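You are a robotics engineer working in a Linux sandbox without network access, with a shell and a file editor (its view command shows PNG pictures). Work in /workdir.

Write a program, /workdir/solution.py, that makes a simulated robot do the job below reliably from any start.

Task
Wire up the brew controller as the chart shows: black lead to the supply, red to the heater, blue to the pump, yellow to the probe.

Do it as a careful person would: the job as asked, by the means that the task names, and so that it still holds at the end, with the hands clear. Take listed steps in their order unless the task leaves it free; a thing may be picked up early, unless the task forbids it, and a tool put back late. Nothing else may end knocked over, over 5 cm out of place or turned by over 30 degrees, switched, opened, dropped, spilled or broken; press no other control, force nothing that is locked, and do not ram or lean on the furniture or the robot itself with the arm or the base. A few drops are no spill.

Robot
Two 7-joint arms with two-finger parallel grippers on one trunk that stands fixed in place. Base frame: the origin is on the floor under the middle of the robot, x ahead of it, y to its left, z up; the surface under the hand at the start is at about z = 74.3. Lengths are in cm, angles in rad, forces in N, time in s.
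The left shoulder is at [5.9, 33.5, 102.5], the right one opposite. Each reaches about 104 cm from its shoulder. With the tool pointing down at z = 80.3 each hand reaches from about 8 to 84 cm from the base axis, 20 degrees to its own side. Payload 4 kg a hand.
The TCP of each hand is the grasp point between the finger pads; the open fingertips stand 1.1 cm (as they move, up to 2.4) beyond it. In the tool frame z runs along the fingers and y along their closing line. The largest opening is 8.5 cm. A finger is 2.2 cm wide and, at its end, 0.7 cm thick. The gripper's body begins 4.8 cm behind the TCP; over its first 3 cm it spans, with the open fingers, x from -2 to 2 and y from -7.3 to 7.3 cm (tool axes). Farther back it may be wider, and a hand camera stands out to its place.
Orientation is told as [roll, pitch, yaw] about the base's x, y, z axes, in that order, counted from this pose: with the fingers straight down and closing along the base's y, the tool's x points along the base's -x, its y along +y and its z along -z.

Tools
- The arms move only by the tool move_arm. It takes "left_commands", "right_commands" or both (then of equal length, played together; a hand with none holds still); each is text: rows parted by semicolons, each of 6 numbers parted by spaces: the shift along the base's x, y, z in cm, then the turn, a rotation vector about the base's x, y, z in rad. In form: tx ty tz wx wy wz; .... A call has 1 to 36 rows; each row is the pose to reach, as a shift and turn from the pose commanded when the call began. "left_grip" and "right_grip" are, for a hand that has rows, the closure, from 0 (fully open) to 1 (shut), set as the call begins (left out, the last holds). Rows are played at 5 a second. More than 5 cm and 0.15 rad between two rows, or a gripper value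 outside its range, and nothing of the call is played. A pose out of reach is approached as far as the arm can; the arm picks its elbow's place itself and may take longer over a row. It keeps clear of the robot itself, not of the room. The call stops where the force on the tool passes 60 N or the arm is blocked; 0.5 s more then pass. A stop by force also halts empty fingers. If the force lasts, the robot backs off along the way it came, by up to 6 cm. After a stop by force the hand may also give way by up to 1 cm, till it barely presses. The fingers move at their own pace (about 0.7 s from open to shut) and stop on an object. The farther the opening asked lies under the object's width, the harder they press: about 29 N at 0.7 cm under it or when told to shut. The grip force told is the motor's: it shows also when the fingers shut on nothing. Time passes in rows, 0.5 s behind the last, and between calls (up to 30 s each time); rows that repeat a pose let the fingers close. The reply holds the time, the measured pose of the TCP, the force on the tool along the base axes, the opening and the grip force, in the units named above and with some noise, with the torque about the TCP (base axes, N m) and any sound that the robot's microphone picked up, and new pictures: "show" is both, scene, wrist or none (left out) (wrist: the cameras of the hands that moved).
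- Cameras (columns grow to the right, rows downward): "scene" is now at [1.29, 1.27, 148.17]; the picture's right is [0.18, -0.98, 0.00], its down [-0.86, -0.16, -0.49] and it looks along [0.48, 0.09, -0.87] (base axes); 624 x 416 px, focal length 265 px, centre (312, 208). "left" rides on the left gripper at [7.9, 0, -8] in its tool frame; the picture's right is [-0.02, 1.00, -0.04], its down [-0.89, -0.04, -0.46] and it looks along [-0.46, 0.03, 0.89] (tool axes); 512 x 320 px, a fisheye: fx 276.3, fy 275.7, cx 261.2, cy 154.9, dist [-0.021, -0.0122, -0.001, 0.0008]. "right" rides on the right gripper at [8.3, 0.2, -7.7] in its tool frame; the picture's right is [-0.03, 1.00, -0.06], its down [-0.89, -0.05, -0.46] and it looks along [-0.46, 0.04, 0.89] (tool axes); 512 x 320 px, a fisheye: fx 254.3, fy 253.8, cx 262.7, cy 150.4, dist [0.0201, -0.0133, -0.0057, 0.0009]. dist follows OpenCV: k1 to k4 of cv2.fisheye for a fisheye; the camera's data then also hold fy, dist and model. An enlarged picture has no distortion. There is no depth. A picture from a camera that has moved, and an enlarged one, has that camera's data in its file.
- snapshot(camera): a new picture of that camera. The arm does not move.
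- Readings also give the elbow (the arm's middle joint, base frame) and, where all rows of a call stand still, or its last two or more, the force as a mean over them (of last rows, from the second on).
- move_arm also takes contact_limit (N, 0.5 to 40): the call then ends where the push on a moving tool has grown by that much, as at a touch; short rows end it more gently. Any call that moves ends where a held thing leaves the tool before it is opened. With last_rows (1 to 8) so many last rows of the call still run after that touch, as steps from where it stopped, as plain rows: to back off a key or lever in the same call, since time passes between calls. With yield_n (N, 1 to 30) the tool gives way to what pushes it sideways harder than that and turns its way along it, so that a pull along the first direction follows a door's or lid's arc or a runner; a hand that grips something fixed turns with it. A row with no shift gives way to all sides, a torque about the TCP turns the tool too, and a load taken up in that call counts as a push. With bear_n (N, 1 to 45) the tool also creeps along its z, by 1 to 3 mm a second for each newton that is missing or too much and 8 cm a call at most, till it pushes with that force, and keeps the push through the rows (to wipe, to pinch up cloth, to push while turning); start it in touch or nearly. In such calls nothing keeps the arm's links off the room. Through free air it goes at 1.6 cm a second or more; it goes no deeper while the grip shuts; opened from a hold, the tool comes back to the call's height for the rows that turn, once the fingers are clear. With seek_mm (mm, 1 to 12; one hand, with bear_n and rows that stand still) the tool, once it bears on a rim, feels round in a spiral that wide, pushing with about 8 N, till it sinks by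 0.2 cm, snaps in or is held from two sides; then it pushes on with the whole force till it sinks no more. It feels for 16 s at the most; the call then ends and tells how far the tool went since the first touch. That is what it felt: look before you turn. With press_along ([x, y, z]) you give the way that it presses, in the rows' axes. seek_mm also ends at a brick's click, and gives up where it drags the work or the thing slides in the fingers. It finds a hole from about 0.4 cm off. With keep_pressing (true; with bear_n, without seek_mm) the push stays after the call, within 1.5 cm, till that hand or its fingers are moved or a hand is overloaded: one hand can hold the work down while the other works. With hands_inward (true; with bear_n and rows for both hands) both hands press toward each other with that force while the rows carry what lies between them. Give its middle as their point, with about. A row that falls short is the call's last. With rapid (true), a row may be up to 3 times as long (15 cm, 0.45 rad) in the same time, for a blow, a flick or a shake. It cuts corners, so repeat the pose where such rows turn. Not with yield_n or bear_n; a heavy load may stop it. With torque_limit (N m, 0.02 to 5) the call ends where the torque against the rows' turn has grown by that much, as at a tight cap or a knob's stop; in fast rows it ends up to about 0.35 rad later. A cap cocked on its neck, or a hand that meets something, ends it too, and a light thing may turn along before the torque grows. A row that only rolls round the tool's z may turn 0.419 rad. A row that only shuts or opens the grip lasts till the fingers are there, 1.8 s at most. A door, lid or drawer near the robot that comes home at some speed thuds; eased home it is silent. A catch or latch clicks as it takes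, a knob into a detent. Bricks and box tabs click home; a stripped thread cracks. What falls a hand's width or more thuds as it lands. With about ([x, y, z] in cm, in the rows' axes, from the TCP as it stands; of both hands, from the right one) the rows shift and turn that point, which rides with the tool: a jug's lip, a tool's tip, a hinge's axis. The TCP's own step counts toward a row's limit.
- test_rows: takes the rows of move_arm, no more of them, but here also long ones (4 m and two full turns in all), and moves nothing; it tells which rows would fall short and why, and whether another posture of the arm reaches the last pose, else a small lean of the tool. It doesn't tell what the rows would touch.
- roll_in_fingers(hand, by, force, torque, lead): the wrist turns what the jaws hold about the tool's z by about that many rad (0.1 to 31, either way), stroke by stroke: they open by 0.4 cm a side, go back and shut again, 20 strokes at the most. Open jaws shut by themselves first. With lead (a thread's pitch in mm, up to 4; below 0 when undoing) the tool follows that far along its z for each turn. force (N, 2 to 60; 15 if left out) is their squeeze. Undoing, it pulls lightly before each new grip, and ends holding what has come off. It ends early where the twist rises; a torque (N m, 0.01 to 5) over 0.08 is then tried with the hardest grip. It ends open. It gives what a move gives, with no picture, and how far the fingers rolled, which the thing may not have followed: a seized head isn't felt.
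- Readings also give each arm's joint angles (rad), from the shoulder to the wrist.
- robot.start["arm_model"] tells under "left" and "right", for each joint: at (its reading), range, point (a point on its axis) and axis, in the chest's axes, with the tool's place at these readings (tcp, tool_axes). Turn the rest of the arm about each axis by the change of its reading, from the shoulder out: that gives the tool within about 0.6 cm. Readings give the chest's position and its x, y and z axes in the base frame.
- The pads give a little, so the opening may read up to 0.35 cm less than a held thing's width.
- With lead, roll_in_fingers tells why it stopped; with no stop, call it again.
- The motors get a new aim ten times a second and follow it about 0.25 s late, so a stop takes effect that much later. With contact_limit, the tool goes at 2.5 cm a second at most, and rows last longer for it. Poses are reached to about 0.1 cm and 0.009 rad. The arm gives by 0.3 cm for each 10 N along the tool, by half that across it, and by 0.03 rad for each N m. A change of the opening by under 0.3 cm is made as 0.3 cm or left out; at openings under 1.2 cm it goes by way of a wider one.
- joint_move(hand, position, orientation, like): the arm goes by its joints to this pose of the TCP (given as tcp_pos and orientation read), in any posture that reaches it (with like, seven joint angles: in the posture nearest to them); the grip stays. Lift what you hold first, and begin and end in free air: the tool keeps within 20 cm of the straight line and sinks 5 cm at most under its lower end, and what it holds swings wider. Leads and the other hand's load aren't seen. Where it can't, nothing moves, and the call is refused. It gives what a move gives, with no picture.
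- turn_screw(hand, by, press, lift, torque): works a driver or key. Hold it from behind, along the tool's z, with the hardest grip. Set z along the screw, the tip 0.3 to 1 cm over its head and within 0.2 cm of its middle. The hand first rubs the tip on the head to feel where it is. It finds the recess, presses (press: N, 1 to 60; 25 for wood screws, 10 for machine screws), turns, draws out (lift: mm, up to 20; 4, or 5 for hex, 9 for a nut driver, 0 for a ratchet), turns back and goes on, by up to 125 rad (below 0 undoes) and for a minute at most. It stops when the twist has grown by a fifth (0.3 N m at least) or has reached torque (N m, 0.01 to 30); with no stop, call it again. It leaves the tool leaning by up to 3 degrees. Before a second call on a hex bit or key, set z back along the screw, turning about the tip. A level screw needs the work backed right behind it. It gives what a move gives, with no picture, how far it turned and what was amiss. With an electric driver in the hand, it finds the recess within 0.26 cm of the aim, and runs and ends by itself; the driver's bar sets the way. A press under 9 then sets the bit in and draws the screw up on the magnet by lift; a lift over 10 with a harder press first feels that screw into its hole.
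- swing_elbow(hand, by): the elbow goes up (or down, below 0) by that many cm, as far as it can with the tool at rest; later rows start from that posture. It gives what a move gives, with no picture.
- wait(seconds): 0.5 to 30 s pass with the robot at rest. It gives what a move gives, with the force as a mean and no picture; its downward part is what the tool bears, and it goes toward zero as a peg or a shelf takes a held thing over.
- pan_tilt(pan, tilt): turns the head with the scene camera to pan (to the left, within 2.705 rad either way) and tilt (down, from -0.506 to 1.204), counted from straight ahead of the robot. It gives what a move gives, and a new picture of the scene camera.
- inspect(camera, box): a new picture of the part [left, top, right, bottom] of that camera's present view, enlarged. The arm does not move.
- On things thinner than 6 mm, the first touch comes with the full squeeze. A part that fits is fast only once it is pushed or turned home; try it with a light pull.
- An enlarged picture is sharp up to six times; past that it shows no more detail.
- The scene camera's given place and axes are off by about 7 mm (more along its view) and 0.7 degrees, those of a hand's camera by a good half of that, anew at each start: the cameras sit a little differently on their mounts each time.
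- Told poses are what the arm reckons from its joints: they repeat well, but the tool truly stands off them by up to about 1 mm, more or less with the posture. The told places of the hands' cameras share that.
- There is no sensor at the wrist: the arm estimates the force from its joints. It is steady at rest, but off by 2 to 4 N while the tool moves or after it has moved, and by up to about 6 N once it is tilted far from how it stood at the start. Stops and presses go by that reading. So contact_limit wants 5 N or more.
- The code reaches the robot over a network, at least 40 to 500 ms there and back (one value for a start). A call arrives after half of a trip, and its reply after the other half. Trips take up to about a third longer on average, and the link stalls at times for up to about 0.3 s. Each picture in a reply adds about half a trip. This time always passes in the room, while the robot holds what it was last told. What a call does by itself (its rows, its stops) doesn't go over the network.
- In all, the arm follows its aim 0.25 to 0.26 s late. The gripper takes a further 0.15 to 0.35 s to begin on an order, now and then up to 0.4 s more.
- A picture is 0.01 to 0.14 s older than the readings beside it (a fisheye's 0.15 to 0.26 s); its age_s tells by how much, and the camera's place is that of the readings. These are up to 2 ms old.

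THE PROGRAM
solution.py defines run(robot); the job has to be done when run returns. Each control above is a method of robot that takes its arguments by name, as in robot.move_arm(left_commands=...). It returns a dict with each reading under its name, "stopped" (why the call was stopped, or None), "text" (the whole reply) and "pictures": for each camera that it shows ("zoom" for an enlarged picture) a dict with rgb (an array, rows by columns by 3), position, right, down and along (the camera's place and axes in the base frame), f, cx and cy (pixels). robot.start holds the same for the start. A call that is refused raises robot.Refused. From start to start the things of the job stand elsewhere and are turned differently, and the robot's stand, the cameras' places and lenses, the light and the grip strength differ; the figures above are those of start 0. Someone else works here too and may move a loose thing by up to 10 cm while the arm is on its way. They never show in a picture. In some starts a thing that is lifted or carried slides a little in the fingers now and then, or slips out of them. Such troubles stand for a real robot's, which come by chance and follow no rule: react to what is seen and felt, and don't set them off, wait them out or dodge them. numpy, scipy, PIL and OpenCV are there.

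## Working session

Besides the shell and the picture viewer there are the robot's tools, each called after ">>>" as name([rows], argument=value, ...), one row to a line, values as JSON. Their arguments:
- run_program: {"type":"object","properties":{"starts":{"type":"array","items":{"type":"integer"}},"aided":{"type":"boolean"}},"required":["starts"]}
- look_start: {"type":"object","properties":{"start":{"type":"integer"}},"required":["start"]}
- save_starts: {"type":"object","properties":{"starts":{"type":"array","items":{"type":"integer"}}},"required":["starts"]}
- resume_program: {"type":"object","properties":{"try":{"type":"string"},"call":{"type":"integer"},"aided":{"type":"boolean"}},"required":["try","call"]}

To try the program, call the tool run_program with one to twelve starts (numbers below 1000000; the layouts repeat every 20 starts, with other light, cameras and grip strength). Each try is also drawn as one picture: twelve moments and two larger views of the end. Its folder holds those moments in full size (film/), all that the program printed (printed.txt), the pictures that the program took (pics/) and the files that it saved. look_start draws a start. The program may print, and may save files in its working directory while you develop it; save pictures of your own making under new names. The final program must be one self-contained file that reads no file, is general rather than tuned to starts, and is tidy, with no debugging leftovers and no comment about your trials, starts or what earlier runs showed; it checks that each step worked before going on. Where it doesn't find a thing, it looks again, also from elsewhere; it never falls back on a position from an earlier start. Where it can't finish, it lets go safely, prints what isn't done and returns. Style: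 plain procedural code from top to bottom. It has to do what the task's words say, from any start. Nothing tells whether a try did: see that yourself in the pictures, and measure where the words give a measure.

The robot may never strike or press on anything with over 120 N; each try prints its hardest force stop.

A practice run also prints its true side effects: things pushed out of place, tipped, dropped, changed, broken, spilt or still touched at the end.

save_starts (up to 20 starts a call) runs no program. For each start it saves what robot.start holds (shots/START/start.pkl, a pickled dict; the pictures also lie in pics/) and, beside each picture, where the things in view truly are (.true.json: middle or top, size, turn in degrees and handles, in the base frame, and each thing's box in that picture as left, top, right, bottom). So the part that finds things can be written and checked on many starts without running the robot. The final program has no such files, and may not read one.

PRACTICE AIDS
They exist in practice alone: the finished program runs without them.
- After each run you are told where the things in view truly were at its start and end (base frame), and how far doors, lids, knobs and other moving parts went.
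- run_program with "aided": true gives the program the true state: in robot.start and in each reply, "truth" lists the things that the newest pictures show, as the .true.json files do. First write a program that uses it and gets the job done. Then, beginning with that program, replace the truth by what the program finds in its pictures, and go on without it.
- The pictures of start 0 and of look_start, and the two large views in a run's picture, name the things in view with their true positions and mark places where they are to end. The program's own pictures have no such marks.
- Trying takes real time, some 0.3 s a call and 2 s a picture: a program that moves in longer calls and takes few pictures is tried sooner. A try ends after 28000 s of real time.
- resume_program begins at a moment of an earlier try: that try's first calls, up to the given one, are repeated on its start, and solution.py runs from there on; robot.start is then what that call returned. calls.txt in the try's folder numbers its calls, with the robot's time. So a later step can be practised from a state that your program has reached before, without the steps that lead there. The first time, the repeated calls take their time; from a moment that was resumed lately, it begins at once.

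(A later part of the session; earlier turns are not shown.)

```bash
cd /workdir && cat dev/b_survey.py
```

```text
# ---------------------------------------------------------------- sockets

def ring_score(c, points, radius):
    """How much each point of a plane looks like the middle of a pale disc with a dark hole."""
    step = np.linalg.norm(points[0, 1] - points[0, 0])
    k = int(round(1.3 * radius / step))
    d = np.hypot(*np.mgrid[-k:k + 1, -k:k + 1]) * step
    disc = np.clip((radius - d) / step + 0.5, 0, 1) - 1.3 * np.clip((0.25 * radius - d) / step + 0.5, 0, 1)
    score = cv2.matchTemplate(lookup(c, c['rgb'].mean(2), points), disc.astype(np.float32),
                              cv2.TM_CCOEFF_NORMED, mask=(d <= 1.3 * radius).astype(np.float32))
    return np.pad(np.nan_to_num(score, posinf=0, neginf=0), k) * in_view(c, points)


def rough_sockets(c, floor):
    """The eight discs in a line that the head's picture shows, from left to right, or None."""
    plane = grid([0, 0, 79], [0, -1, 0], [-1, 0, 0], (-80, 80), (-100, -35), 0.15)
    score = ring_score(c, plane, 1.15)
    peaks = (score == ndi.maximum_filter(score, 15)) & (score > floor)
    order = np.argsort(-score[peaks])[:40]
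    points, score = plane[peaks][order], score[peaks][order]
    best, found = 0, None
    for first in points:
        for last in points:
            length = np.linalg.norm(last - first)
            if not 36 < length < 52 or (last - first)[1] > -0.7 * length:
                continue
            along, off = (points - first) @ unit(last - first), (points - first) @ cross(UP, unit(last - first))
            row = np.flatnonzero((np.abs(off) < 0.7) & (along > -0.1) & (along < length + 0.1))[:8]
            row = row[np.argsort(along[row])]
            if len(row) == 8 and np.diff(along[row]).min() > 3.5 and score[row].sum() > best:
                best, found = score[row].sum(), points[row]
    return found


def ring_centre(c, guess):
    """Where the picture shows the middle of the disc near guess, on the front's plane; or None."""
    right = S['axes'][0]
    plane = grid(guess, right, -UP, (-3, 3), (-3, 3), 0.05)
    score = ring_score(c, plane, RING)
    if score.max() < 0.55:
        return None
    centre = plane.reshape(-1, 3)[score.argmax()]
    angle, radius = np.linspace(0, 2 * np.pi, 48, endpoint=False), np.arange(0.85, 1.6, 0.01)
    terms = np.c_[np.cos(angle), np.sin(angle), np.ones(48), np.cos(2 * angle), np.sin(2 * angle)]
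    for _ in range(2):
        spokes = centre + (terms[:, :1] * right + terms[:, 1:2] * UP)[:, None] * radius[:, None]
        if not in_view(c, spokes).all():
            return None
        fall = np.maximum(-ndi.gaussian_filter1d(lookup(c, c['rgb'].mean(2), spokes), 4, axis=1, order=1), 0)
        weight = np.maximum(fall - 0.5 * fall.max(1, keepdims=True), 0) + 1e-9
        edge = weight @ radius / weight.sum(1)
        good = np.ones(48, bool)
        for _ in range(4):                        # a cord may lie across part of the rim
            fit = np.linalg.lstsq(terms[good], edge[good], rcond=None)[0]
            miss = np.abs(edge - terms @ fit)
            good = miss < max(0.04, 2.5 * np.median(miss))
        centre = centre + fit[0] * right + fit[1] * UP
    return centre if (miss < 0.045).sum() >= 36 else None


def see_rings(c):
    rays = S['sockets'] - c['position']
    rays /= np.linalg.norm(rays, axis=1, keepdims=True)
    facing = np.flatnonzero((rays @ S['axes'][1] > 0.4) & (rays @ c['along'] > 0.6))
    found = {k: ring_centre(c, S['sockets'][k]) for k in facing}
    return {k: centre for k, centre in found.items() if centre is not None}


def row_shift(pictures):
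    """The shift of the whole row that lays it best on the discs in all the pictures."""
    (right, inward, _), middle = S['axes'], S['sockets'].mean(0)
    span = np.arange(-5, 5.01, 0.3)
    shifts = np.stack(np.meshgrid(span, span, span), -1).reshape(-1, 3)
    total = np.zeros(len(shifts))
    for c in pictures:
        score = ring_score(c, grid(middle, right, -UP, (-36, 36), (-12, 12), 0.15), RING)
        score = cv2.GaussianBlur(ndi.maximum_filter(np.maximum(score - 0.45, 0), 7), (0, 0), 2)
        rays = S['sockets'] + shifts[:, None] - c['position']
        hits = c['position'] - middle + rays * ((middle - c['position']) @ inward / (rays @ inward))[..., None]
        total += ndi.map_coordinates(score, [(12 - hits[..., 2]) / 0.15, (36 + hits @ right) / 0.15], order=0).sum(1)
    return shifts[total.argmax()]


def adjust(views):
    """Fits the sockets' places and the errors of the cameras' mounts to the discs seen in all views."""
    names, guess = list(S['errors']), S['sockets']

    def misses(x):
        sockets, errors, slack = x[:24].reshape(8, 3), x[24:42].reshape(3, 6), x[42:].reshape(-1, 3)
        out = []
        for (name, c, rings), off in zip(views, slack):
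            true = corrected(c, errors[names.index(name)])
            seen = (np.array(list(rings.values())) - c['position']) @ camera_axes(c).T
            due = (sockets[list(rings)] - true['position'] - off) @ camera_axes(true).T
            seen *= (np.linalg.norm(due, axis=1) / np.linalg.norm(seen, axis=1))[:, None]
            out.append((due - seen).ravel() / (0.1 if name == 'scene' else 0.02))
        return np.concatenate(out + [
            (errors / [0.4, 0.4, 0.4, 0.008, 0.008, 0.008]).ravel(), slack.ravel() / 0.04,
            (sockets - guess).ravel() / 3, np.diff(sockets[2:6], 2, axis=0).ravel() / 0.03,
            np.diff(sockets, axis=0) @ S['axes'][1] / 0.4])

    x = least_squares(misses, np.r_[guess.ravel(), np.zeros(18 + 3 * len(views))], loss='soft_l1', f_scale=2).x
    S['errors'] = dict(zip(names, x[24:42].reshape(3, 6)))
    set_row(x[:24].reshape(8, 3))
    log('survey', [len(v[2]) for v in views], 'spacing', np.diff(to_row(S['sockets'])[:, 0]), 'n', to_row(S['sockets'])[:, 1], 'z', S['sockets'][:, 2], 'slack', np.abs(x[42:]).max(), S['origin'], heading(S['axes'][1]))  #dev


def ring_views(hand):
    """States from which the hand's camera sees the sockets while turned in many different ways."""
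    right, inward, _ = S['axes']
    targets = (2, 4, 1, 6, 0) if hand == 'left' else (5, 3, 6, 1, 7)
    views = []
    for turn, lean in ((0.3, 0.35), (0.9, 0.5), (1.6, 0.75), (2.4, 0.95), (3.14, 1.05), (3.9, 0.95),
                       (4.7, 0.75), (5.4, 0.5), (6.0, 0.35)):
        R = rotation(UP * (heading(inward) + turn)) @ DOWN
        options = [aimed(hand, S['sockets'][k], rotation(right * lean * part) @ R, 24)
                   for part in (1, 0.8) for k in targets]
        views += [x for x in options if x is not None][:1]
    chain = [parked(hand)]
    for x in sorted(views, key=lambda x: x[5]):
        if passable(hand, [chain[-1], x], hull(8.5), 3.0):
            chain.append(x)
    return chain[1:]


def word_score(image, word):
    """How well a word, drawn in some size near that of the labels, matches a part of the image."""
    drawn = np.zeros((80, 320), np.uint8)
    cv2.putText(drawn, word, (10, 60), cv2.FONT_HERSHEY_SIMPLEX, 2, 255, 6)
    x, y, w, h = cv2.boundingRect(drawn)
    sized = (np.pad(cv2.resize(np.float32(drawn[y:y + h, x:x + w]), (wide, high), interpolation=cv2.INTER_AREA), 2)
             for wide in range(76, 93, 2) for high in range(15, 24, 2))
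    return max(cv2.matchTemplate(image, cv2.GaussianBlur(one, (0, 0), 1), cv2.TM_CCOEFF_NORMED).max() for one in sized)


def read_labels():
    """The word over each socket; every word stands once on the controller and once on a unit beside it."""
    words, scores = list(LEADS.values()), []
    planes = np.array([grid(socket, S['axes'][0], -UP, (-2.9, 2.9), (-3.4, -1.2), 0.05) for socket in S['sockets']])
    for half in (planes[:4], planes[4:]):
        c = zoom('scene', half)
        keep('labels', (c, half))  #dev
        scores += [[word_score(lookup(c, c['rgb'].mean(2), plane), word) for word in words] for plane in half]
    S['dbg'] = np.array(scores)  #dev
    labels = np.empty(8, object)
    for group in ([2, 3, 4, 5], [0, 1, 6, 7]):
        labels[group] = [words[j] for j in linear_sum_assignment(-np.array(scores)[group])[1]]
    log('labels', *labels, np.diff(np.sort(scores, axis=1))[:, -1])  #dev
    return list(labels)


def survey():
    """Finds the sockets with the head, then measures them with both hands; tells whether that worked."""
    S['errors'] = {name: np.zeros(6) for name in ('left', 'right', 'scene')}
    for pan, near, far, floor in ((0, 48, 85, 0.45), (0.3, 42, 95, 0.4), (-0.3, 42, 95, 0.4), (0.1, 42, 95, 0.3)):
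        S['head'] = call('pan_tilt', pan=pan, tilt=0.88)['pictures']['scene']
        front = zoom('scene', np.array([[x, 55 * side + 60 * pan, 79] for x in (near, far) for side in (-1, 1)]))
        rough = rough_sockets(front, floor)
        if rough is not None:
            break
    else:
        return False
    set_row(rough)
    shots = []
    for hand in SIDE:
        views = ring_views(hand)
        passed = []
        for i, x in enumerate(views):
            passed.append(x)
            if i in np.round(np.linspace(0, len(views) - 1, 5)):
                move(hand, *passed)
                shots.append((hand, snapshot(hand)))
                passed = []
        park(hand)
    set_row(rough + row_shift([c for _, c in shots]))
    views = [(hand, c, see_rings(c)) for hand, c in shots]
    views = [view for view in views if view[2]]
    adjust(views + [('scene', front, dict(enumerate(rough)))])
    keep('survey', (shots, front, rough, S['sockets'], S['errors']))  #dev
    if len(views) < 4:
        return False
    S['labels'] = read_labels()
    return True



def open_sockets(colour):
    return [k for k, label in enumerate(S['labels']) if label == LEADS[colour] and k not in S['seated']]
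```

```bash
cd /workdir && cat dev/c_plugs.py
```

```text
# ---------------------------------------------------------------- plugs in pictures

def table_colour(c, points):
    seen = in_view(c, points)
    pixels = lookup(c, c['rgb'], points)[seen] if seen.any() else c['rgb'].reshape(-1, 3)
    return np.median(pixels, 0)


def tints(c, table):
    """For each lead a picture that runs from 0 on the table to 1 on that lead's colour."""
    own = np.log(cv2.GaussianBlur(c['rgb'].astype(np.float32), (0, 0), 0.8) + 8)
    r, g, b = np.moveaxis(own - np.log(table + 8).astype(np.float32), 2, 0)
    cool, warm_table = own[..., 2] - own[..., 0], float(np.log((table[0] + 8) / (table[2] + 8)))
    red = ramp(r - g, 0.12, 0.36)
    grey = ramp(-cool, 0.7 * warm_table + 0.15, 0.4 * warm_table + 0.08) * ramp(cool, 0.35, 0.15) * (1 - red)
    return {'black': ramp(np.minimum(b - r, 0.3) - r, 0.5, 0.9) * grey,
            'red': red,
            'blue': ramp(cool, 0.05, 0.35),
            'yellow': ramp(g - b, 0.12, 0.36) * ramp(g, -0.7, -0.4) * (1 - red)}


def plug_axes(poses):
    return Rotation.from_euler('ZYX', poses[..., 3:6]).as_matrix()


def body_edges():
    """Points along the twelve edges of a plug's body, each with its edge's side and direction."""
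    found = []
    for axis in range(3):
        along = np.roll([1, 0, 0], axis)
        for side in (np.roll([0, a, b], axis) for a in (-1, 1) for b in (-1, 1)):
            for t in (-0.85, -0.51, -0.17, 0.17, 0.51, 0.85) if axis == 0 else (-0.95, -0.7, 0.7, 0.95):
                found.append((side, along, (side + t * along) * (HALF - ROUND)))
    return [np.array(column, float) for column in zip(*found)]


EDGE_SIDE, EDGE_ALONG, EDGE_POINT = body_edges()


def plug_score(poses, views, band):
    """Near 1 where the tint fills a plug's outline, ends within band of it and runs on as a cord."""
    R, total = plug_axes(poses), 0
    tail = np.array([[-2.0, 0, 0], [-2.4, 0, 0], [-2.8, 0, 0]])
    for c, tint in views:
        def at(local):
            return lookup(c, tint, poses[:, None, :3] + local @ R.transpose(0, 2, 1))

        eye = np.einsum('nji,nj->ni', R, c['position'] - poses[:, :3])
        rays = eye[:, None] - EDGE_POINT
        rays /= np.linalg.norm(rays, axis=2, keepdims=True)
        out = np.cross(EDGE_ALONG, rays)
        size = np.linalg.norm(out, axis=2)
        out *= (np.sign((out * EDGE_SIDE).sum(2)) / (size + 1e-9))[..., None]
        weight = size * ((rays * EDGE_SIDE > 0).sum(2) == 1) * np.where(EDGE_ALONG[:, 0], 1, 0.7)
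        edge = at(EDGE_POINT + out * (ROUND - band)) - at(EDGE_POINT + out * (ROUND + band))
        flank = np.cross([1, 0, 0], eye)[:, None]
        flank *= 0.65 / np.linalg.norm(flank, axis=2, keepdims=True)
        cord = at(tail) - 0.5 * (at(tail + flank) + at(tail - flank)) - 0.4 * at(-1.15 * tail)
        total = total + 0.75 * (edge * weight).sum(1) / weight.sum(1) + 0.25 * cord.mean(1)
    return total / len(views)


def distinct(plugs):
    kept = []
    for plug in sorted(plugs, key=lambda plug: -plug['score']):
        if all(np.linalg.norm((plug['pose'] - other['pose'])[:3]) > 1.4 for other in kept):
            kept.append(plug)
    return kept


def find_plugs(c, tint, plane, colour):
    """The plugs of one colour that lie on a level plane, the surest first."""
    step = np.linalg.norm(plane[0, 1] - plane[0, 0])
    k = int(0.6 / step)
    disc = np.hypot(*np.mgrid[-k:k + 1, -k:k + 1]) * step <= 0.6
    filled = cv2.filter2D(lookup(c, tint, plane), -1, (disc / disc.sum()).astype(np.float32))
    blob = cv2.GaussianBlur(filled, (0, 0), 0.4 / step) - 0.7 * cv2.GaussianBlur(filled, (0, 0), 1.8 / step)
    peaks = (blob == ndi.maximum_filter(blob, int(1.2 / step))) & (filled > 0.55) & (blob > 0.15)
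    peaks &= ~hidden(c, plane) & ndi.minimum_filter(in_view(c, plane), int(3 / step))
    span = np.linspace(-0.7, 0.7, 5)
    offsets = np.array([[x, y, 0, yaw, 0, 0] for x in span for y in span for yaw in np.arange(24) * np.pi / 12])
    found = []
    for point in plane[peaks][np.argsort(-blob[peaks])[:10]]:
        poses = offsets + np.r_[point, 0, 0, 0]
        score = plug_score(poses, [(c, tint)], 0.35)
        if score.max() > 0.35:
            pose = climb(lambda poses: plug_score(poses, [(c, tint)], 0.2), poses[score.argmax()],
                         [0.2, 0.2, 0, 0.15, 0, 0], 5, 96)
            found.append({'colour': colour, 'pose': pose, 'score': plug_score(pose[None], [(c, tint)], 0.28)[0]})
    return distinct([plug for plug in found if plug['score'] > 0.5])


def find_cord(colour):
    """Straight stretches of a lead's cord with bare table on both sides, each like a plug that lies along it."""
    right, inward, _ = S['axes']
    down, along = np.mgrid[-11:12, -11:12] * 0.2
    angles, found = np.arange(18) * np.pi / 18, []
    for c, maps, plane in S['overview']:
        low = plane - 0.5 * UP
        own, every = lookup(c, maps[colour], low), lookup(c, np.max(list(maps.values()), axis=0), low)
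        if colour == 'black':                     # the shaded side of another cord looks black too
            own = own - ndi.maximum_filter(lookup(c, maps['red'] + maps['blue'] + maps['yellow'], low), 5)
        scores = []
        for angle in angles:
            short = np.abs(along * np.cos(angle) - down * np.sin(angle)) < 1.5
            off = np.abs(along * np.sin(angle) + down * np.cos(angle))
            core, flanks = short & (off < 0.15), short & (off > 0.55) & (off < 1.8)
            scores.append(cv2.filter2D(own, -1, core / core.sum()) - 3 * cv2.filter2D(every, -1, flanks / flanks.sum()))
        best = np.max(scores, axis=0) * ~hidden(c, low)
        for i, j in np.argwhere((best == ndi.maximum_filter(best, 9)) & (best > 0.3)):
            yaw = heading(right) + angles[np.argmax([score[i, j] for score in scores])]
            found.append({'pose': np.r_[plane[i, j], yaw, 0, 0], 'score': best[i, j]})
    return found


def hidden(c, points):
    """Where the camera's line of sight to points on the table meets a box, a plugged plug or no table."""
    q, eye = to_row(points), to_row(c['position'])
    out = q[..., 1] < -21
    for b in blocks():
        for height in np.linspace(max(b[5], 0.8), min(b[4], 14) - 0.3, 7):
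            p = q + (eye - q) * ((height - q[..., 2]) / (eye[2] - q[..., 2]))[..., None]
            out |= (p[..., 0] > b[0]) & (p[..., 0] < b[1]) & (p[..., 1] > b[2]) & (p[..., 1] < b[3])
    return out


def level_plane(middle, wide, deep, step, height=HALF[2]):
    right, inward, _ = S['axes']
    return grid(np.r_[middle[:2], S['origin'][2] + height], right, -inward, (-wide, wide), (-deep, deep), step)


def look_round():
    """All loose plugs that the head sees; also keeps its pictures of the leads."""
    for hand in SIDE:
        park(hand)
    plugs, S['overview'] = [], []
    planes = [level_plane(from_row([e, 5, 0]), 26, 28, 0.2) for e in (0, -46, 46)]
    for plane in planes:
        c = zoom('scene', plane[[0, -1]][:, [0, -1]])
        if not S['overview']:
            table = table_colour(c, level_plane(from_row([0, -10, 0]), 24, 7, 0.5))
        maps = tints(c, table)
        S['overview'].append((c, maps, plane))
        plugs += [plug for colour in LEADS if open_sockets(colour) for plug in find_plugs(c, maps[colour], plane, colour)]
    keep('round', [c for c, _, _ in S['overview']])  #dev
    return distinct(plugs)


def look_close(hand, point, wide):
    """The loose plugs that the hand's camera sees round a point on the table."""
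    plane = level_plane(point, wide, wide, 0.15)
    c = zoom(hand, plane[[0, -1]][:, [0, -1]])
    maps = tints(c, table_colour(c, np.where(hidden(c, plane)[..., None], c['position'] + 9 * UP, plane)))
    keep('close', (hand, c, point, here(hand), S.get('truth')))  #dev
    plugs = [plug for colour in LEADS if open_sockets(colour) for plug in find_plugs(c, maps[colour], plane, colour)]
    for plug in plugs:
        views = [(c, maps[plug['colour']])]
        plug['pose'] = climb(lambda poses: plug_score(poses, views, 0.1), plug['pose'], [0.1, 0.1, 0, 0.06, 0, 0])
    return distinct([plug for plug in plugs if plug['score'] > 0.62])


def table_views(place):
    """Yields each hand and state from which a camera sees a place on the table, looking toward the row's middle."""
    right = S['axes'][0]
    R = rotation(UP * heading(-to_row(place)[0] * right)) @ DOWN
    for lean in (0, 0.3, 0.55):
        for hand in nearer_first(place):
            x = aimed(hand, place, rotation(lean * right) @ R, 32)
            if x is not None and free_way(hand, parked(hand), x):
                yield hand, x


def search(colour):
    """Goes over the table with the hands' cameras; gives the plugs in the first view with one of this colour."""
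    cords = [cord['pose'][:3] for cord in find_cord(colour) if cord['score'] > 0.6]
    places = [from_row([side * e, n, HALF[2]]) for side in (-1, 1) for e, n in ((34, 11), (38, -8), (12, -10))]
    for place in sorted(places, key=lambda place: sum(np.linalg.norm(cord - place) for cord in cords)):
        hand, x = next(table_views(place), (None, None))
        if hand and travel(hand, x, opening=8.5):
            plugs = look_close(hand, place, 15)
            log('  search', to_row(place), hand, [(p['colour'], to_row(p['pose'][:3]), round(p['score'], 2)) for p in plugs])  #dev
            if any(plug['colour'] == colour and plug['score'] > 0.7 for plug in plugs):
                return plugs
    return []


def profile(colour):
    """Points on a plug's outline as seen from the side, from its front, each with its outward direction."""
    length, radius, _ = PINS[colour]
    flanks = ([(x, 0.93) for x in np.linspace(-2.65, -0.15, 13)] + [(-4.2, 0.24)]
              + [(x, 0.43 + 0.115 * (x + 2.85)) for x in np.linspace(-3.9, -3.0, 6)]
              + [(x, radius) for x in np.linspace(0.15, length - 0.25, 4)])
    ends = [(x, z, out) for x, out in ((0.02, 1), (-2.87, -1)) for z in (0.45, 0.57, 0.7)] + [(length, 0.04, 1)]
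    return np.array([(x, s * z, 0, s) for x, z in flanks for s in (-1, 1)]
                    + [(x, s * z, out, 0) for x, z, out in ends for s in (-1, 1)])


def side_fit(c, colour, front, axes, tool):
    """How far a held plug is ahead of, over and nose-down from where it is thought to be, and how sure that is."""
    step, (p, R), outline = 0.025, tool, profile(colour)
    plane = grid(front - BACK * axes[:, 0], axes[:, 0], axes[:, 2], (-5, 5), (-5, 5), step)
    fingers = np.zeros(c['rgb'].shape[:2], np.uint8)
    corners = np.array([[x, y, z] for y in (-1.6, 1.6) for s in (-1, 1)
                        for x, z in ((1.2 * s, -5), (1.15 * s, TIP - 0.3), (0.8 * s, TIP))])
    cv2.fillConvexPoly(fingers, cv2.convexHull(project(c, p + corners @ R.T).astype(np.int32)), 1)
    bare = 1 - ndi.maximum_filter(lookup(c, fingers, plane), 9)
    shade = cv2.GaussianBlur(np.log(lookup(c, c['rgb'], plane) + 20), (0, 0), 1)

    def score(poses, band, hidden_score=0.4):
        cos, sin = np.cos(poses[:, 2:]), np.sin(poses[:, 2:])

        def at(image, off):
            x, z = (outline[:, :2] + off + [BACK, 0]).T
            u, v = 5 + poses[:, :1] + cos * x + sin * z, 5 + poses[:, 1:2] - sin * x + cos * z
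            return cv2.remap(image, np.float32(u / step), np.float32(v / step), cv2.INTER_LINEAR)

        across, along = (np.linalg.norm(at(shade, off) - at(shade, -off), axis=2)
                         for off in (band * outline[:, 2:], band * outline[:, :1:-1]))
        edge, seen = np.maximum(across - along, 0) / (across + 0.2), at(bare, 0)
        if hidden_score is None:
            return (edge * seen).sum(1) / seen.sum(1)
        return (edge * seen + hidden_score * (1 - seen)).mean(1)

    poses = np.mgrid[-1.2:1.21:0.1, -1.0:1.61:0.08, -0.6:0.81:0.04].reshape(3, -1).T
    pose = climb(lambda poses: score(poses, 0.04) + score(poses, 0.08), poses[score(poses, 0.1).argmax()],
                 [0.06, 0.05, 0.025])
    S['dbg'] = plane  #dev
    return pose, score(pose[None], 0.1, None)[0]
```

```bash
cd /workdir && sed -n 1,330p dev/d_act.py
```

```text
# ---------------------------------------------------------------- planning a grasp

def front_of(pose):
    return pose[:3] + HALF[0] * plug_axes(pose)[:, 0]


def in_hand(grasp):
    """The tool's axes and the TCP, in the axes of the plug that it holds and from that plug's front."""
    tilt, facing = grasp['tilt'], grasp['facing']
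    x, z = np.array([np.cos(tilt), 0, np.sin(tilt)]), np.array([np.sin(tilt), 0, -np.cos(tilt)])
    past = (HALF[2] - 0.2 - 1.1 * abs(np.sin(tilt)) - 1.5 * abs(np.sin(grasp['roll']))) / np.cos(tilt)
    return np.c_[facing * x, [0, -facing, 0], z], [-grasp['back'], 0, 0] - (TIP - past) * z


def holding(hand, held, front, yaw, pitch=0.0, roll=0.0):
    """The state that puts a held plug's front there and turns it so, or None."""
    R = plug_axes(np.array([0, 0, 0, yaw, pitch, roll]))
    return state(hand, front + R @ held[1], R @ held[0])


def over_plug(hand, grasp, pose):
    return holding(hand, in_hand(grasp), front_of(pose), pose[3], pose[4], grasp['roll'])


def at_socket(hand, held, k, gap, roll, rise=0.0):
    inward = S['axes'][1]
    return holding(hand, held, S['sockets'][k] - gap * inward + rise * UP, heading(inward), 0.0, roll)


def loaded(held):
    """The hull of the shut gripper with the plug in it."""
    plug = np.array([[1.4, 0, 0], [0, 0.8, 0], [0, -0.8, 0], [-4, 0, 0]])
    return np.vstack([hull(1.6), (plug - held[1]) @ held[0]])


def grasps(back, openings, tilts):
    """Ways to set the fingers on a plug or a cord, the best first; only some fit for plugging in."""
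    found = [{'back': back, 'opening': opening, 'facing': facing, 'tilt': tilt, 'roll': roll,
              'fit': 0.1 < tilt < 0.55,
              'cost': openings.index(opening) + 3 * abs(tilt - tilts[0]) + 6 * abs(roll) + 0.5 * (facing < 0)}
             for opening in openings for facing in (1, -1) for tilt in tilts for roll in (0, 0.15, -0.15, 0.28, -0.28)]
    return sorted(found, key=lambda grasp: grasp['cost'])


GRASPS = grasps(BACK, (2.8, 2.2), (0.3, 0.2, 0.42, 0.54, 0.67, 0.8, 0.0, -0.25))
PINCHES = [grasp for grasp in grasps(HALF[0], (2.0,), (0.0, 0.15, -0.15, 0.3, -0.3)) if not grasp['roll']]


def fingers_free(grasp, plug, plugs):
    """Whether both fingertips come down beside the plug without meeting another one."""
    across = grasp['opening'] / 2 + np.array([0, 0.35, 0.7])
    tips = np.array([[HALF[0] - grasp['back'] + x, s * y, 0] for x in np.linspace(-1.2, 1.1, 6)
                     for y in across for s in (-1, 1)])
    tips = plug['pose'][:3] + tips @ plug_axes(plug['pose']).T
    for other in plugs:
        if other is not plug and other['score'] > 0.66:
            x, y, _ = ((tips - other['pose'][:3]) @ plug_axes(other['pose'])).T
            if np.any((np.abs(x) < HALF[0] + 0.1) & (np.abs(y) < HALF[1] + 0.1)
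                      | (np.abs(x) < 2.6) & (np.abs(y) < 0.4)):
                return False
    return True


def takes(plug, plugs, hands, choice):
    """Yields each hand, grasp and state with which the plug can be taken, the best first."""
    for grasp in choice:
        if not fingers_free(grasp, plug, plugs):
            continue
        for hand in hands:
            x = over_plug(hand, grasp, plug['pose'])
            if x is not None and passable(hand, [shifted(x, 9 * UP), x], hull(grasp['opening']), 0.35):
                yield hand, grasp, x


def socket_roll(hand, held, k):
    """The least roll of a held plug with which the hand can push it into socket k, or None."""
    for roll in (0, 0.2 * -SIDE[hand], 0.4 * -SIDE[hand]):
        last = [at_socket(hand, held, k, gap, roll, rise) for gap, rise in (SHOWN, (3, 3.5), (2.3, 0), (0, 0))]
        if passable(hand, last, hull(2.6), -0.15) and at_socket(hand, held, k, -2.0, roll) is not None:
            return roll
    return None


def doubt(plug):
    """A cost for a plug that was poorly seen or has been tried in vain."""
    tried = sum(np.linalg.norm((place - plug['pose'][:3])[:2]) < 1.5 for place in S['failed'])
    return 12 * max(0, 0.8 - plug['score']) + 3 * tried


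def likely(plugs):
    """Those of the plugs seen that are likeliest to be the present lead's loose ones."""
    own = [plug for plug in plugs if plug['colour'] == S['lead'] and plug['score'] > 0.6 and doubt(plug) < 5.9]
    return sorted(own, key=doubt)[:len(open_sockets(S['lead']))]


def choose(plugs, hands):
    """The best next step for the lead: a plug, a hand, a grasp and a socket (None to lay it elsewhere)."""
    plans = []
    for plug in likely(plugs):
        ways = list(takes(plug, plugs, hands, GRASPS))
        for k in open_sockets(S['lead']):
            for hand, grasp, x in [way for way in ways if way[1]['fit']][:14]:
                roll = socket_roll(hand, in_hand(grasp), k)
                if roll is not None:
                    far = np.linalg.norm(S['sockets'][k] - x[:3]) + 0.6 * np.linalg.norm(to_wrist(hand, x[:3], DOWN))
                    plans.append((doubt(plug) + grasp['cost'] + 2 * abs(roll) + 0.04 * far, x, plug, hand, grasp, k))
        for hand, grasp, x in ways[:3]:
            plans.append((doubt(plug) + grasp['cost'] + 7, x, plug, hand, grasp, None))
    for _, x, plug, hand, grasp, k in sorted(plans, key=lambda plan: plan[0]):
        if free_way(hand, parked(hand), shifted(x, 9 * UP)):
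            return plug, hand, grasp, k
    return None


# ---------------------------------------------------------------- planning a carry

def anchor():
    """The socket in which the other end of the present lead sits, or None."""
    return next((k for k, seat in S['seated'].items() if seat['colour'] == S['lead']), None)


def bare_spots(colours):
    """Places on the table clear of the boxes and of its edge, each with a cost for what lies round it."""
    right, inward, _ = S['axes']
    patch = grid([0, 0, -0.5], right, inward, (-6, 6), (-6, 6), 0.25)
    weight = np.exp(-(patch[..., :2] ** 2).sum(2) / (2 * 2.7 ** 2))
    tints_seen = [(c, sum(maps[colour] for colour in colours)) for c, maps, _ in S['overview']]
    spots = []
    for e in np.arange(-54, 54.1, 2):
        for n in (-10, -8) if abs(e) < 30 else (-8, -5.5, -3, 0, 3):
            if n < -5 or abs(e) > 35:
                place = from_row([e, n, HALF[2]])
                crowd = np.max([lookup(c, tint, place + patch) for c, tint in tints_seen], axis=0)
                tried = sum(np.linalg.norm(other - place) < 5 for other in S['failed'])
                spots.append((30 * (crowd * weight).sum() / weight.sum() + 0.08 * max(0, -3 - n) + tried, place))
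    return spots


def landings(spots, start, goal):
    """Spots for the free end of a lead that is lifted at start and laid out straight toward goal, the best first."""
    def cost(spot):
        crowd, place = spot
        between = np.linspace(place, np.r_[goal[:2], place[2]], 12)
        far = np.linalg.norm(between[-1] - place)
        return (crowd + 0.07 * abs(far - 35) + 0.04 * np.linalg.norm(place - start[:3])
                + 10 * (not 22 < far < 41) + 10 * (room(between) < 4))
    return [place for _, place in sorted(spots, key=cost)]


def raised(hand, p, yaw):
    """The state at p with this yaw in which the tool leans outward enough for the arm, or None."""
    axis = cross(unit(to_wrist(hand, p, DOWN) * [1, 1, 0]), UP)[:2]
    for lean in (0.2, 0.4, 0.6, 0.8, 1.0):
        least, x = (eased(hand, np.r_[p, part * axis, yaw]) for part in (lean, lean + 0.15))
        if passable(hand, [least, least, x], np.zeros((1, 3))):
            return x
    return None


def hang_way(hand, held, start, spot, goal):
    """States that lift a loose lead till it hangs, and states that then lay it out from spot to goal; or None.

    The cord is stiff: pulled along the table, it would shove its other plug over the edge.
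    """
    first, foot = to_row(start[:3])[:2], to_row(spot)[:2] + [0, 3]
    own = np.array([np.sign(first[0]) * max(abs(first[0]), 34), max(first[1], 2)] if abs(first[0]) > 12
                   else [first[0], -6])
    for column in (own, (own + foot) / 2, foot):
        places = from_row([[*(first + column) / 2, 21], [*column, 36], [*column, HANG], [*foot, HANG]])
        for parts in ((0.15, 0.5, 0.8, 1), (0.1, 0.35, 0.55, 0.7), (0.5, 0.9, 1, 1), (0, 0.1, 0.2, 0.4)):
            way = [shifted(start, 9 * UP)]
            way += [raised(hand, p, start[5] + part * (goal[5] - start[5])) for p, part in zip(places, parts)]
            if passable(hand, way + [goal], loaded(held), 0.2):
                return way[:-1], [way[-1], goal]
    return None


def low_way(hand, held, start, goal):
    """States that bring the held plug low round the boxes' ends to the goal, or None."""
    body, first = loaded(held), shifted(start, 5.0 * UP)
    a, b = to_row(first[:3]), to_row(goal[:3])
    side = np.sign(a[0])
    routes = [[]] if a[1] < -6 else []
    for out, front in ((31, -9), (35, -11), (33, -14)):
        corner = np.array([a[0] if abs(a[0]) < out and a[1] < -1 else side * out, front, a[2] + 1])
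        routes += [[corner], [np.array([side * max(out + 2, abs(a[0])), a[1] - 1, a[2]]), corner]]
    for route in routes:
        last = route[-1] if route else a
        high = np.r_[last[:2] + (b - last)[:2] * min(1, 7 / np.linalg.norm((b - last)[:2])), max(b[2], last[2])]
        places = from_row(np.array([a] + route + [high, b]))
        run = np.r_[0, np.cumsum(np.linalg.norm(np.diff(places, axis=0), axis=1))]
        for begin in run[:-1]:                    # the plug turns from this point of the way on
            parts = ramp(run, begin, run[-1] + 1e-6)
            way = [np.r_[p, (first + (goal - first) * part)[3:]] for p, part in zip(places, parts)]
            if passable(hand, way, body, 0.1):
                return way, []
    return None


def way_to(hand, held, goal, hang):
    """The way to goal, as the states to feel along and the states in free air; or None."""
    start = here(hand)
    if hang:
        for spot in landings(bare_spots([colour for colour in LEADS if colour != S['lead']]), start, goal)[:12]:
            way = hang_way(hand, held, start, spot, goal)
            if way:
                log('  landing', to_row(spot))  #dev
                return way
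    return low_way(hand, held, start, goal)


def way_to_table(hand, held, hang):
    """The way to just over a bare spot from which some hand can bring a plug to its socket, or None."""
    yaw, usual, k, sockets = heading(S['axes'][1]), in_hand(GRASPS[0]), anchor(), open_sockets(S['lead'])
    hands = [other for other in SIDE if any(socket_roll(other, usual, j) is not None for j in sockets)]
    spots = bare_spots([colour for colour in LEADS if colour != S['lead'] or not hang])
    for _, place in sorted(spots, key=lambda spot: spot[0] + 0.03 * np.linalg.norm(spot[1] - here(hand)[:3])):
        if k is not None and not 20 < np.linalg.norm(place - S['sockets'][k]) < 35:
            continue
        if all(holding(other, usual, place + 5 * S['axes'][1], yaw) is None for other in hands):
            continue
        away = 1 if k is None else np.sign((S['sockets'][k] - place) @ S['axes'][0])
        for turn in (0, 0.7, -0.7, 1.4, -1.4) if k is None else away * np.array([1.4, 0.7, 0, -0.7]):
            low, goal = (holding(hand, held, place + S['axes'][1] + rise * UP, yaw + turn) for rise in (0, 6))
            way = passable(hand, [goal, low], loaded(held)) and way_to(hand, held, goal, hang)
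            if way:
                return way
    return None


# ---------------------------------------------------------------- handling a plug

def approach(plan):
    """Brings a hand over a plug that its camera has just seen; gives the plan for that plug, or None."""
    for look in range(5):
        plug, hand, grasp, k = plan
        log('  plan', to_row(plug['pose'][:3]), round(wrap(plug['pose'][3] - heading(S['axes'][1])), 2), round(plug['score'], 2), hand, {k: round(v, 2) for k, v in grasp.items()}, k)  #dev
        over = shifted(over_plug(hand, grasp, plug['pose']), 9 * UP)
        if look and np.all(np.abs(over - here(hand)) < [2.5, 2.5, 2.5, 0.3, 0.3, 0.25]):
            log('  close', truth_of(S['lead'], plug['pose']))  #dev
            return plan
        if not travel(hand, over, opening=4.5):
            break
        plugs = look_close(hand, plug['pose'][:3], 7.0)
        log('  seen', [(p['colour'], to_row(p['pose'][:3]), round(p['score'], 2)) for p in plugs])  #dev
        plan = choose(plugs, [hand]) or choose(plugs, [other_hand(hand)])
        if plan is None:
            break
    S['failed'] += [plug['pose'][:3]] * (1 if plan else 2)
    return None


def truth_of(colour, pose):  #dev
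    ts = [t for t in S.get('truth') or [] if t['name'] == colour + ' plug']  #dev
    if not ts: return ''  #dev
    t = min(ts, key=lambda t: np.linalg.norm(np.array(t['centre']) - pose[:3]))  #dev
    d = (pose[:3] - t['centre']) @ plug_axes(pose) - [-0.075 if colour == 'yellow' else 0.125, 0, 0]  #dev
    return f"err {d} yaw {wrap(2 * (pose[3] - np.radians(t['yaw'] - 90))) / 2:.2f} tilt {t['tilt']}"  #dev


def take(plug, hand, grasp):
    """Goes down beside a plug or cord till the fingertips touch, and shuts; gives how it is held, or None.

    A wide hold is a cord caught beside the plug, which a higher grip clears, or a plug that lies on its edge.
    """
    cord, x = grasp in PINCHES, over_plug(hand, grasp, plug['pose'])
    least, tries = (0.1, [(0, 1.0)]) if cord else (1.35, [(0.15, 1.8), (0.55, 1.8), (0.15, 1.97)])
    move(hand, shifted(x, 5 * UP), opening=grasp['opening'], hold=3)
    if move(hand, shifted(x, 1.2 * UP), step=1.0, hold=0, contact_limit=8):
        move(hand, shifted(x, -1.1 * UP), step=0.15, hold=1, contact_limit=6)
    above = here(hand)[2] - x[2]
    log('  touch', round(above, 2), reading(hand, 'wrist_force'))  #dev
    for lift, most in [one for one in tries if above + one[0] < 0.7]:
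        move(hand, shifted(x, (above + lift) * UP))
        width = grip(hand, 0.0)
        log('  width', width, round(above + lift, 2), reading(hand, 'wrist_force'))  #dev
        if least < width < most:
            axes, place = in_hand(grasp)
            return axes, place + max(above + lift, 0) * UP
        grip(hand, grasp['opening'])
        if width < least:
            break
    move(hand, shifted(here(hand), 6 * UP))
    S['failed'].append(plug['pose'][:3])
    return None


def take_cord(plugs):
    """Pinches the lead's cord where it lies clear; gives the hand and how it holds, or None."""
    own = [plug['pose'][:3] for plug in plugs if plug['colour'] == S['lead']][:2]

    def cost(cord):
        near = min((np.linalg.norm(cord['pose'][:3] - place) for place in own), default=7)
        return doubt(cord) + 0.2 * abs(near - 7)

    for cord in sorted(find_cord(S['lead']), key=cost)[:25]:
        for hand, grasp, x in takes(cord, plugs, nearer_first(cord['pose'][:3]), PINCHES):
            log('  pinch', to_row(cord['pose'][:3]), round(cord['score'], 2), hand, grasp)  #dev
            held = travel(hand, shifted(x, 9 * UP)) and take(cord, hand, grasp)
            return (hand, held) if held else None
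    return None


def regrip(k):
    """Takes hold of the plug in socket k as it was held when it went in; tells whether that worked."""
    hand, x = S['seated'][k]['hand'], S['seated'][k]['state']
    if travel(hand, shifted(x, 8 * UP - 1.5 * S['axes'][1]), opening=2.7):
        if (move(hand, shifted(x, 2.5 * UP), x, step=0.6, contact_limit=8) and move(hand, x)
                and 1.35 < grip(hand, 0.0) < 1.97):
            return True
        let_go(hand)
    return False


def unplug(k):
    """Draws the plug out of socket k; gives the hand and how it holds, or None."""
    if not regrip(k):
        return None
    seat = S['seated'].pop(k)
    nudge(seat['hand'], -3.5 * S['axes'][1], rows=14, hold=2)
    S['popped'] = False
    return seat['hand'], seat['held']


def press_again(k):
    """Pushes a plug that may have been tugged loose firmly into its socket."""
    hand, inward = S['seated'][k]['hand'], S['axes'][1]
    if regrip(k):
        start = here(hand)
```

```bash
cd /workdir && sed -n 331,800p dev/d_act.py
```

```text
        nudge(hand, 1.7 * inward, rows=8, hold=2)
        nudge(hand, (here(hand) - start)[:3] - 1.7 * inward, rows=4)
        let_go(hand)


def held_pose(hand, held):
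    """Where the front of the held plug is, and the plug's axes."""
    p, R = tool_pose(hand)
    return p - R @ held[0].T @ held[1], R @ held[0].T


def side_views(viewer, hand, target):
    """States from which the viewer's camera sees the target in the other hand from the side, the best first."""
    right, inward, _ = S['axes']
    c, (p0, R0), (p, R) = S['start']['pictures'][viewer], tool_pose(viewer, S['start']), tool_pose(hand)
    holder, body, found = p + hull(1.6) @ R.T, hull(8.5), []
    for rise, ahead in ((0.45, 0), (0.6, 0), (0.6, 0.15), (0.7, 0.3)):
        out = unit(-SIDE[viewer] * right - ahead * inward)
        eye = target + 25 * unit(out + rise * UP)
        for lean in (0.5, 0.7, 0.9, 1.1):
            for swing in (-0.6, -0.3, 0, 0.3, 0.6):
                for yaw in np.arange(16) * np.pi / 8:
                    axes = rotation(lean * cross(UP, rotation(swing * UP) @ out)) @ rotation(yaw * UP) @ DOWN
                    u, v = project(c, c['position'] + R0 @ axes.T @ (target - eye))[0] - [c['cx'], c['cy'] - 45]
                    x = state(viewer, eye - axes @ R0.T @ (c['position'] - p0), axes) if abs(u) < 130 > 2 * abs(v) else None
                    if x is not None:
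                        points = x[:3] + body @ axes.T
                        if (to_row(points)[:, 2].min() > 7 and room(points) > 2
                                and np.linalg.norm(points[:, None] - holder, axis=2).min() > 6):
                            found.append((4 * (rise + ahead) + np.hypot(u, v) / 200 + 0.3 * abs(x[5] - parked(viewer)[5]), x))
    return [x for _, x in sorted(found, key=lambda item: item[0])]


def look_in_hand(hand, held):
    """How the plug really sits in the hand, as the other hand's camera sees it from the side."""
    viewer, (front, axes) = other_hand(hand), held_pose(hand, held)
    views = (x for x in side_views(viewer, hand, front - 1.5 * axes[:, 0])[:30]
             if passable(viewer, [here(viewer), x], hull(8.5), 1.5))
    x = next(views, None)
    if x is None or not move(viewer, x, opening=8.5, hold=3):
        log('  NO SIDE VIEW')  #dev
        return held
    c = zoom(viewer, front + np.array([[a, 0, b] for a in (-6.5, 3.5) for b in (-3.2, 3.2)]) @ axes.T)
    keep('side', (hand, c, held, here(hand), S['lead'], S.get('truth'), S['reply'][hand + '_opening'], S['sockets']))  #dev
    (ahead, over, pitch), score = side_fit(c, S['lead'], front, axes, tool_pose(hand))
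    log('  side', round(ahead, 2), round(over, 2), round(pitch, 2), round(score, 2))  #dev
    if score < 0.42:
        return held
    turn = rotation([0, pitch, 0])
    return turn.T @ held[0], turn.T @ (held[1] - [ahead - BACK, 0, over]) - [BACK, 0, 0]


def offset(hand, held, k):
    """Where the held plug's front stands against socket k (right, inward, up), and its yaw and pitch."""
    front, axes = held_pose(hand, held)
    along = S['axes'] @ axes[:, 0]
    return np.r_[S['axes'] @ (front - S['sockets'][k]), -np.arctan2(along[0], along[1]), -np.arcsin(along[2])]


def steer(hand, held, by, rows=2):
    """Changes the held plug's commanded offset; tells whether it snapped home meanwhile."""
    turn = by[3] * UP - by[4] * S['axes'][0]
    shift = by[:3] @ S['axes'] + cross(turn, tool_pose(hand)[0] - held_pose(hand, held)[0])
    return 'snap' in str(nudge(hand, shift, turn, rows).get('heard'))


def poke(hand, held, k):
    """Pushes the pin straight ahead, giving way to side forces, and rocks it where it binds.

    Gives the outcome and where the pin met the front.
    """
    pin, base, start = PINS[S['lead']][0], reading(hand, 'wrist_force'), offset(hand, held, k)
    rocks = [(0, -0.06), (0.06, 0), (0, 0.06), (-0.06, 0), (0, -0.12), (0.1, 0), (0, 0.12), (-0.1, 0), (0, 0)]
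    by, sent, rock = np.array([0, 0.6, 0, 0, 0]), np.zeros(5), (0, 0)
    now, met, outcome = start, None, 'stuck'
    trace = []  #dev
    for _ in range(30):
        snapped = steer(hand, held, by)
        sent, last, now = sent + by, now, offset(hand, held, k)
        side, push, lift = S['axes'] @ (reading(hand, 'wrist_force') - base) * [1, -1, 1]
        met = now[[0, 2]] if met is None else met
        trace.append(f'{-now[1]:.2f}/{push:.0f}({side:.0f},{lift:.0f};{now[3]:.2f},{now[4]:.2f})')  #dev
        if snapped:
            steer(hand, held, np.array([0, 0.25, 0, 0, 0]))
            sent[1], outcome = sent[1] + 0.25, 'home'
        elif reading(hand, 'opening') < 1.2 or now[1] > 0.5:
            outcome = 'slipped'
        elif 7 < push < 16 and now[1] - last[1] < 0.03 and -now[1] > pin - 0.2:
            outcome = 'missed'
        if outcome != 'stuck' or S['reply']['stopped'] or not rocks:
            break
        if push > PUSH - 3 or sent[1] > 3.6:
            rock = rocks.pop(0)
        ahead = np.clip(0.08 * (PUSH - push), -0.3, 0.3 * (sent[1] < 3.8))
        by = np.r_[0.04 * side, ahead, 0.04 * lift, np.clip(0.8 * (start[3:] + rock - now[3:]), -0.15, 0.15)]
    log('   poke', met, outcome, *trace, 'end', offset(hand, held, k), sent)  #dev
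    slack = sent - (offset(hand, held, k) - start)
    steer(hand, held, -slack, rows=4)
    if outcome != 'home':
        steer(hand, held, slack - sent, rows=3)
    return outcome, met


def push_home(hand, held, k, roll):
    """Pushes the pin into socket k, each time where the hole is likeliest; tells whether it went home."""
    (pin, _, catch), yaw = PINS[S['lead']], heading(S['axes'][1])
    if not move(hand, at_socket(hand, held, k, 3.2, roll, 3.5), at_socket(hand, held, k, 2.6, roll), step=1.5,
                hold=0, contact_limit=10):
        return False
    places = np.stack(np.meshgrid(np.arange(-0.6, 0.61, 0.03), np.arange(-0.75, 0.76, 0.03)), -1)
    belief = (1 + (places[..., 0] / 0.2) ** 2 + (places[..., 1] / 0.25) ** 2) ** -2.0
    for _ in range(int(1.3 / catch)):
        aim = places.reshape(-1, 2)[cv2.GaussianBlur(belief, (0, 0), 0.6 * catch / 0.03).argmax()]
        x = holding(hand, held, S['sockets'][k] + [aim[0], -pin - 0.5, aim[1]] @ S['axes'], yaw, -0.03, roll)
        if x is None:
            break
        for _ in range(3):
            move(hand, x, step=0.7, hold=1)
            if np.linalg.norm((here(hand) - x)[:3]) < 0.3 * catch:
                break
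        outcome, met = poke(hand, held, k)
        if outcome != 'missed':
            return outcome == 'home'
        belief *= 1 - 0.9 * np.exp(-(np.linalg.norm(places - met, axis=2) / catch) ** 4)
    return False


def plug_in(hand, held, k):
    """Measures the plug in the hand and pushes it home; tells whether that worked, and how it is held."""
    for _ in range(3):
        shown, held = here(hand), look_in_hand(hand, held)
        roll = socket_roll(hand, held, k)
        if roll is None:
            log('  BAD HOLD')  #dev
            break
        if push_home(hand, held, k, roll):
            S['seated'][k] = {'colour': S['lead'], 'hand': hand, 'held': held, 'state': here(hand)}
            return True, held
        move(hand, shifted(here(hand), -1.5 * S['axes'][1]), shown, step=1.5)
        if reading(hand, 'opening') < 1.2:
            break
    return False, held


def let_go(hand):
    grip(hand, 2.7)
    x = here(hand)
    move(hand, shifted(x, 2 * UP - 0.2 * S['axes'][1]), shifted(x, 8 * UP - 1.5 * S['axes'][1]), step=1.5, hold=0)


def carry(hand, way):
    """Follows a way; where the lead snags, goes back along it. Tells whether the load arrived."""
    felt, free = way
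    start, width = here(hand), reading(hand, 'opening')
    for i, x in enumerate(felt):
        if not move(hand, x, step=2, hold=0, contact_limit=12):
            if reading(hand, 'opening') > width - 0.5:
                move(hand, *felt[:i][::-1], shifted(start, 3 * UP), step=2, contact_limit=12)
            return False
    return all(move(hand, x, step=1.6, hold=3) for x in free) and reading(hand, 'opening') > width - 0.5


def set_down(hand):
    x = here(hand)
    if room(x[:3] * [1, 1, 0] + S['origin'][2] * UP + np.zeros((1, 3))) > 1.5:
        move(hand, np.r_[x[:2], S['origin'][2] + TIP + 0.1, x[3:]], step=0.8, hold=0, contact_limit=7)
    let_go(hand)


def deliver(hand, held, k, hang):
    """Brings what the hand holds into socket k; without a socket, or where that fails, onto a bare spot."""
    width = reading(hand, 'opening')
    roll = None if k is None else socket_roll(hand, held, k)
    way = roll is not None and way_to(hand, held, at_socket(hand, held, k, SHOWN[0], roll, SHOWN[1]), hang)
    if way:
        if carry(hand, way):
            home, held = plug_in(hand, held, k)
            if home:
                let_go(hand)
                return
            park(other_hand(hand))
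        hang = False
    if reading(hand, 'opening') > 0.4 * width:
        way = way_to_table(hand, held, hang)
        log('  lay', way and to_row((way[0] + way[1])[-1][:3]))  #dev
        if way:
            carry(hand, way)
    if reading(hand, 'opening') > 0.1:
        set_down(hand)
    else:
        log('  LOST')  #dev
        let_go(hand)


# ---------------------------------------------------------------- the job

def check_seats():
    """Takes note of plugs that the head's picture shows to be out again; after a pop, presses the rest home."""
    c = S['overview'][0][0]
    empty = [k for k in S['seated'] if ring_score(
        c, grid(S['sockets'][k], S['axes'][0], -UP, (-2.1, 2.1), (-2.1, 2.1), 0.1), RING).max() > 0.8]
    if empty or S['popped']: log('  SEATS', empty, S['popped'])  #dev
    for k in empty:
        del S['seated'][k]
    if S['popped'] and not empty:
        for k in S['seated']:
            press_again(k)
    S['popped'] = False
    return not empty


def advance(plugs):
    """Takes the present lead a step further: plugs in one end, or lays the lead out so that it can be taken."""
    if not likely(plugs) and not any(plug['colour'] == S['lead'] and plug['score'] > 0.7 for plug in plugs):
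        plugs = search(S['lead']) or plugs
    plan = S['misses'] < 3 and choose(plugs, list(SIDE))
    k, loose = None, anchor() is None
    if plan:
        plan = approach(plan)
        held = plan and take(*plan[:3])
        load, k = ((plan[1], held), plan[3]) if held else (None, None)
    elif loose:
        load = take_cord(plugs)
    else:
        k, loose = anchor(), True
        load = unplug(k)
    S['misses'] = 0 if load else S['misses'] + 1
    if load:
        deliver(*load, k, loose)


def wire():
    """Works through the leads in the chart's order, looking at the whole table before each step."""
    tries = dict.fromkeys(LEADS, 0)
    while True:
        mark('round')  #dev
        plugs = look_round()
        if not check_seats():
            continue
        colour = next((colour for colour in LEADS if open_sockets(colour) and tries[colour] < 15), None)
        if colour is None:
            return
        if colour != S.get('lead'):
            S.update(lead=colour, failed=[], misses=0)
        tries[colour] += 1
        log(colour, open_sockets(colour), [(to_row(p['pose'][:3])[:2], round(float(p['score']), 2)) for p in plugs if p['colour'] == colour], S['reply']['time_s'])  #dev
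        try:
            advance(plugs)
        except S['robot'].Refused as why:
            print(f'A move for the {colour} lead was refused: {why}')
            for hand in SIDE:
                if reading(hand, 'opening') < 1.9:
                    set_down(hand)


def run(robot):
    S.clear()
    S.update(robot=robot, start=robot.start, reply=robot.start, labels=[], seated={}, popped=False)
    clear_view()
    if not (survey() or survey()):
        print('Not done: the sockets were not found, so no lead is plugged in.')
        return
    wire()
    for hand in SIDE:
        park(hand)
    for colour, name in LEADS.items():
        if open_sockets(colour):
            print(f'Not done: the {colour} lead does not join the controller and the {name.lower()}.')
    log('END', sorted(S['seated']), S['reply']['time_s'])  #dev
```

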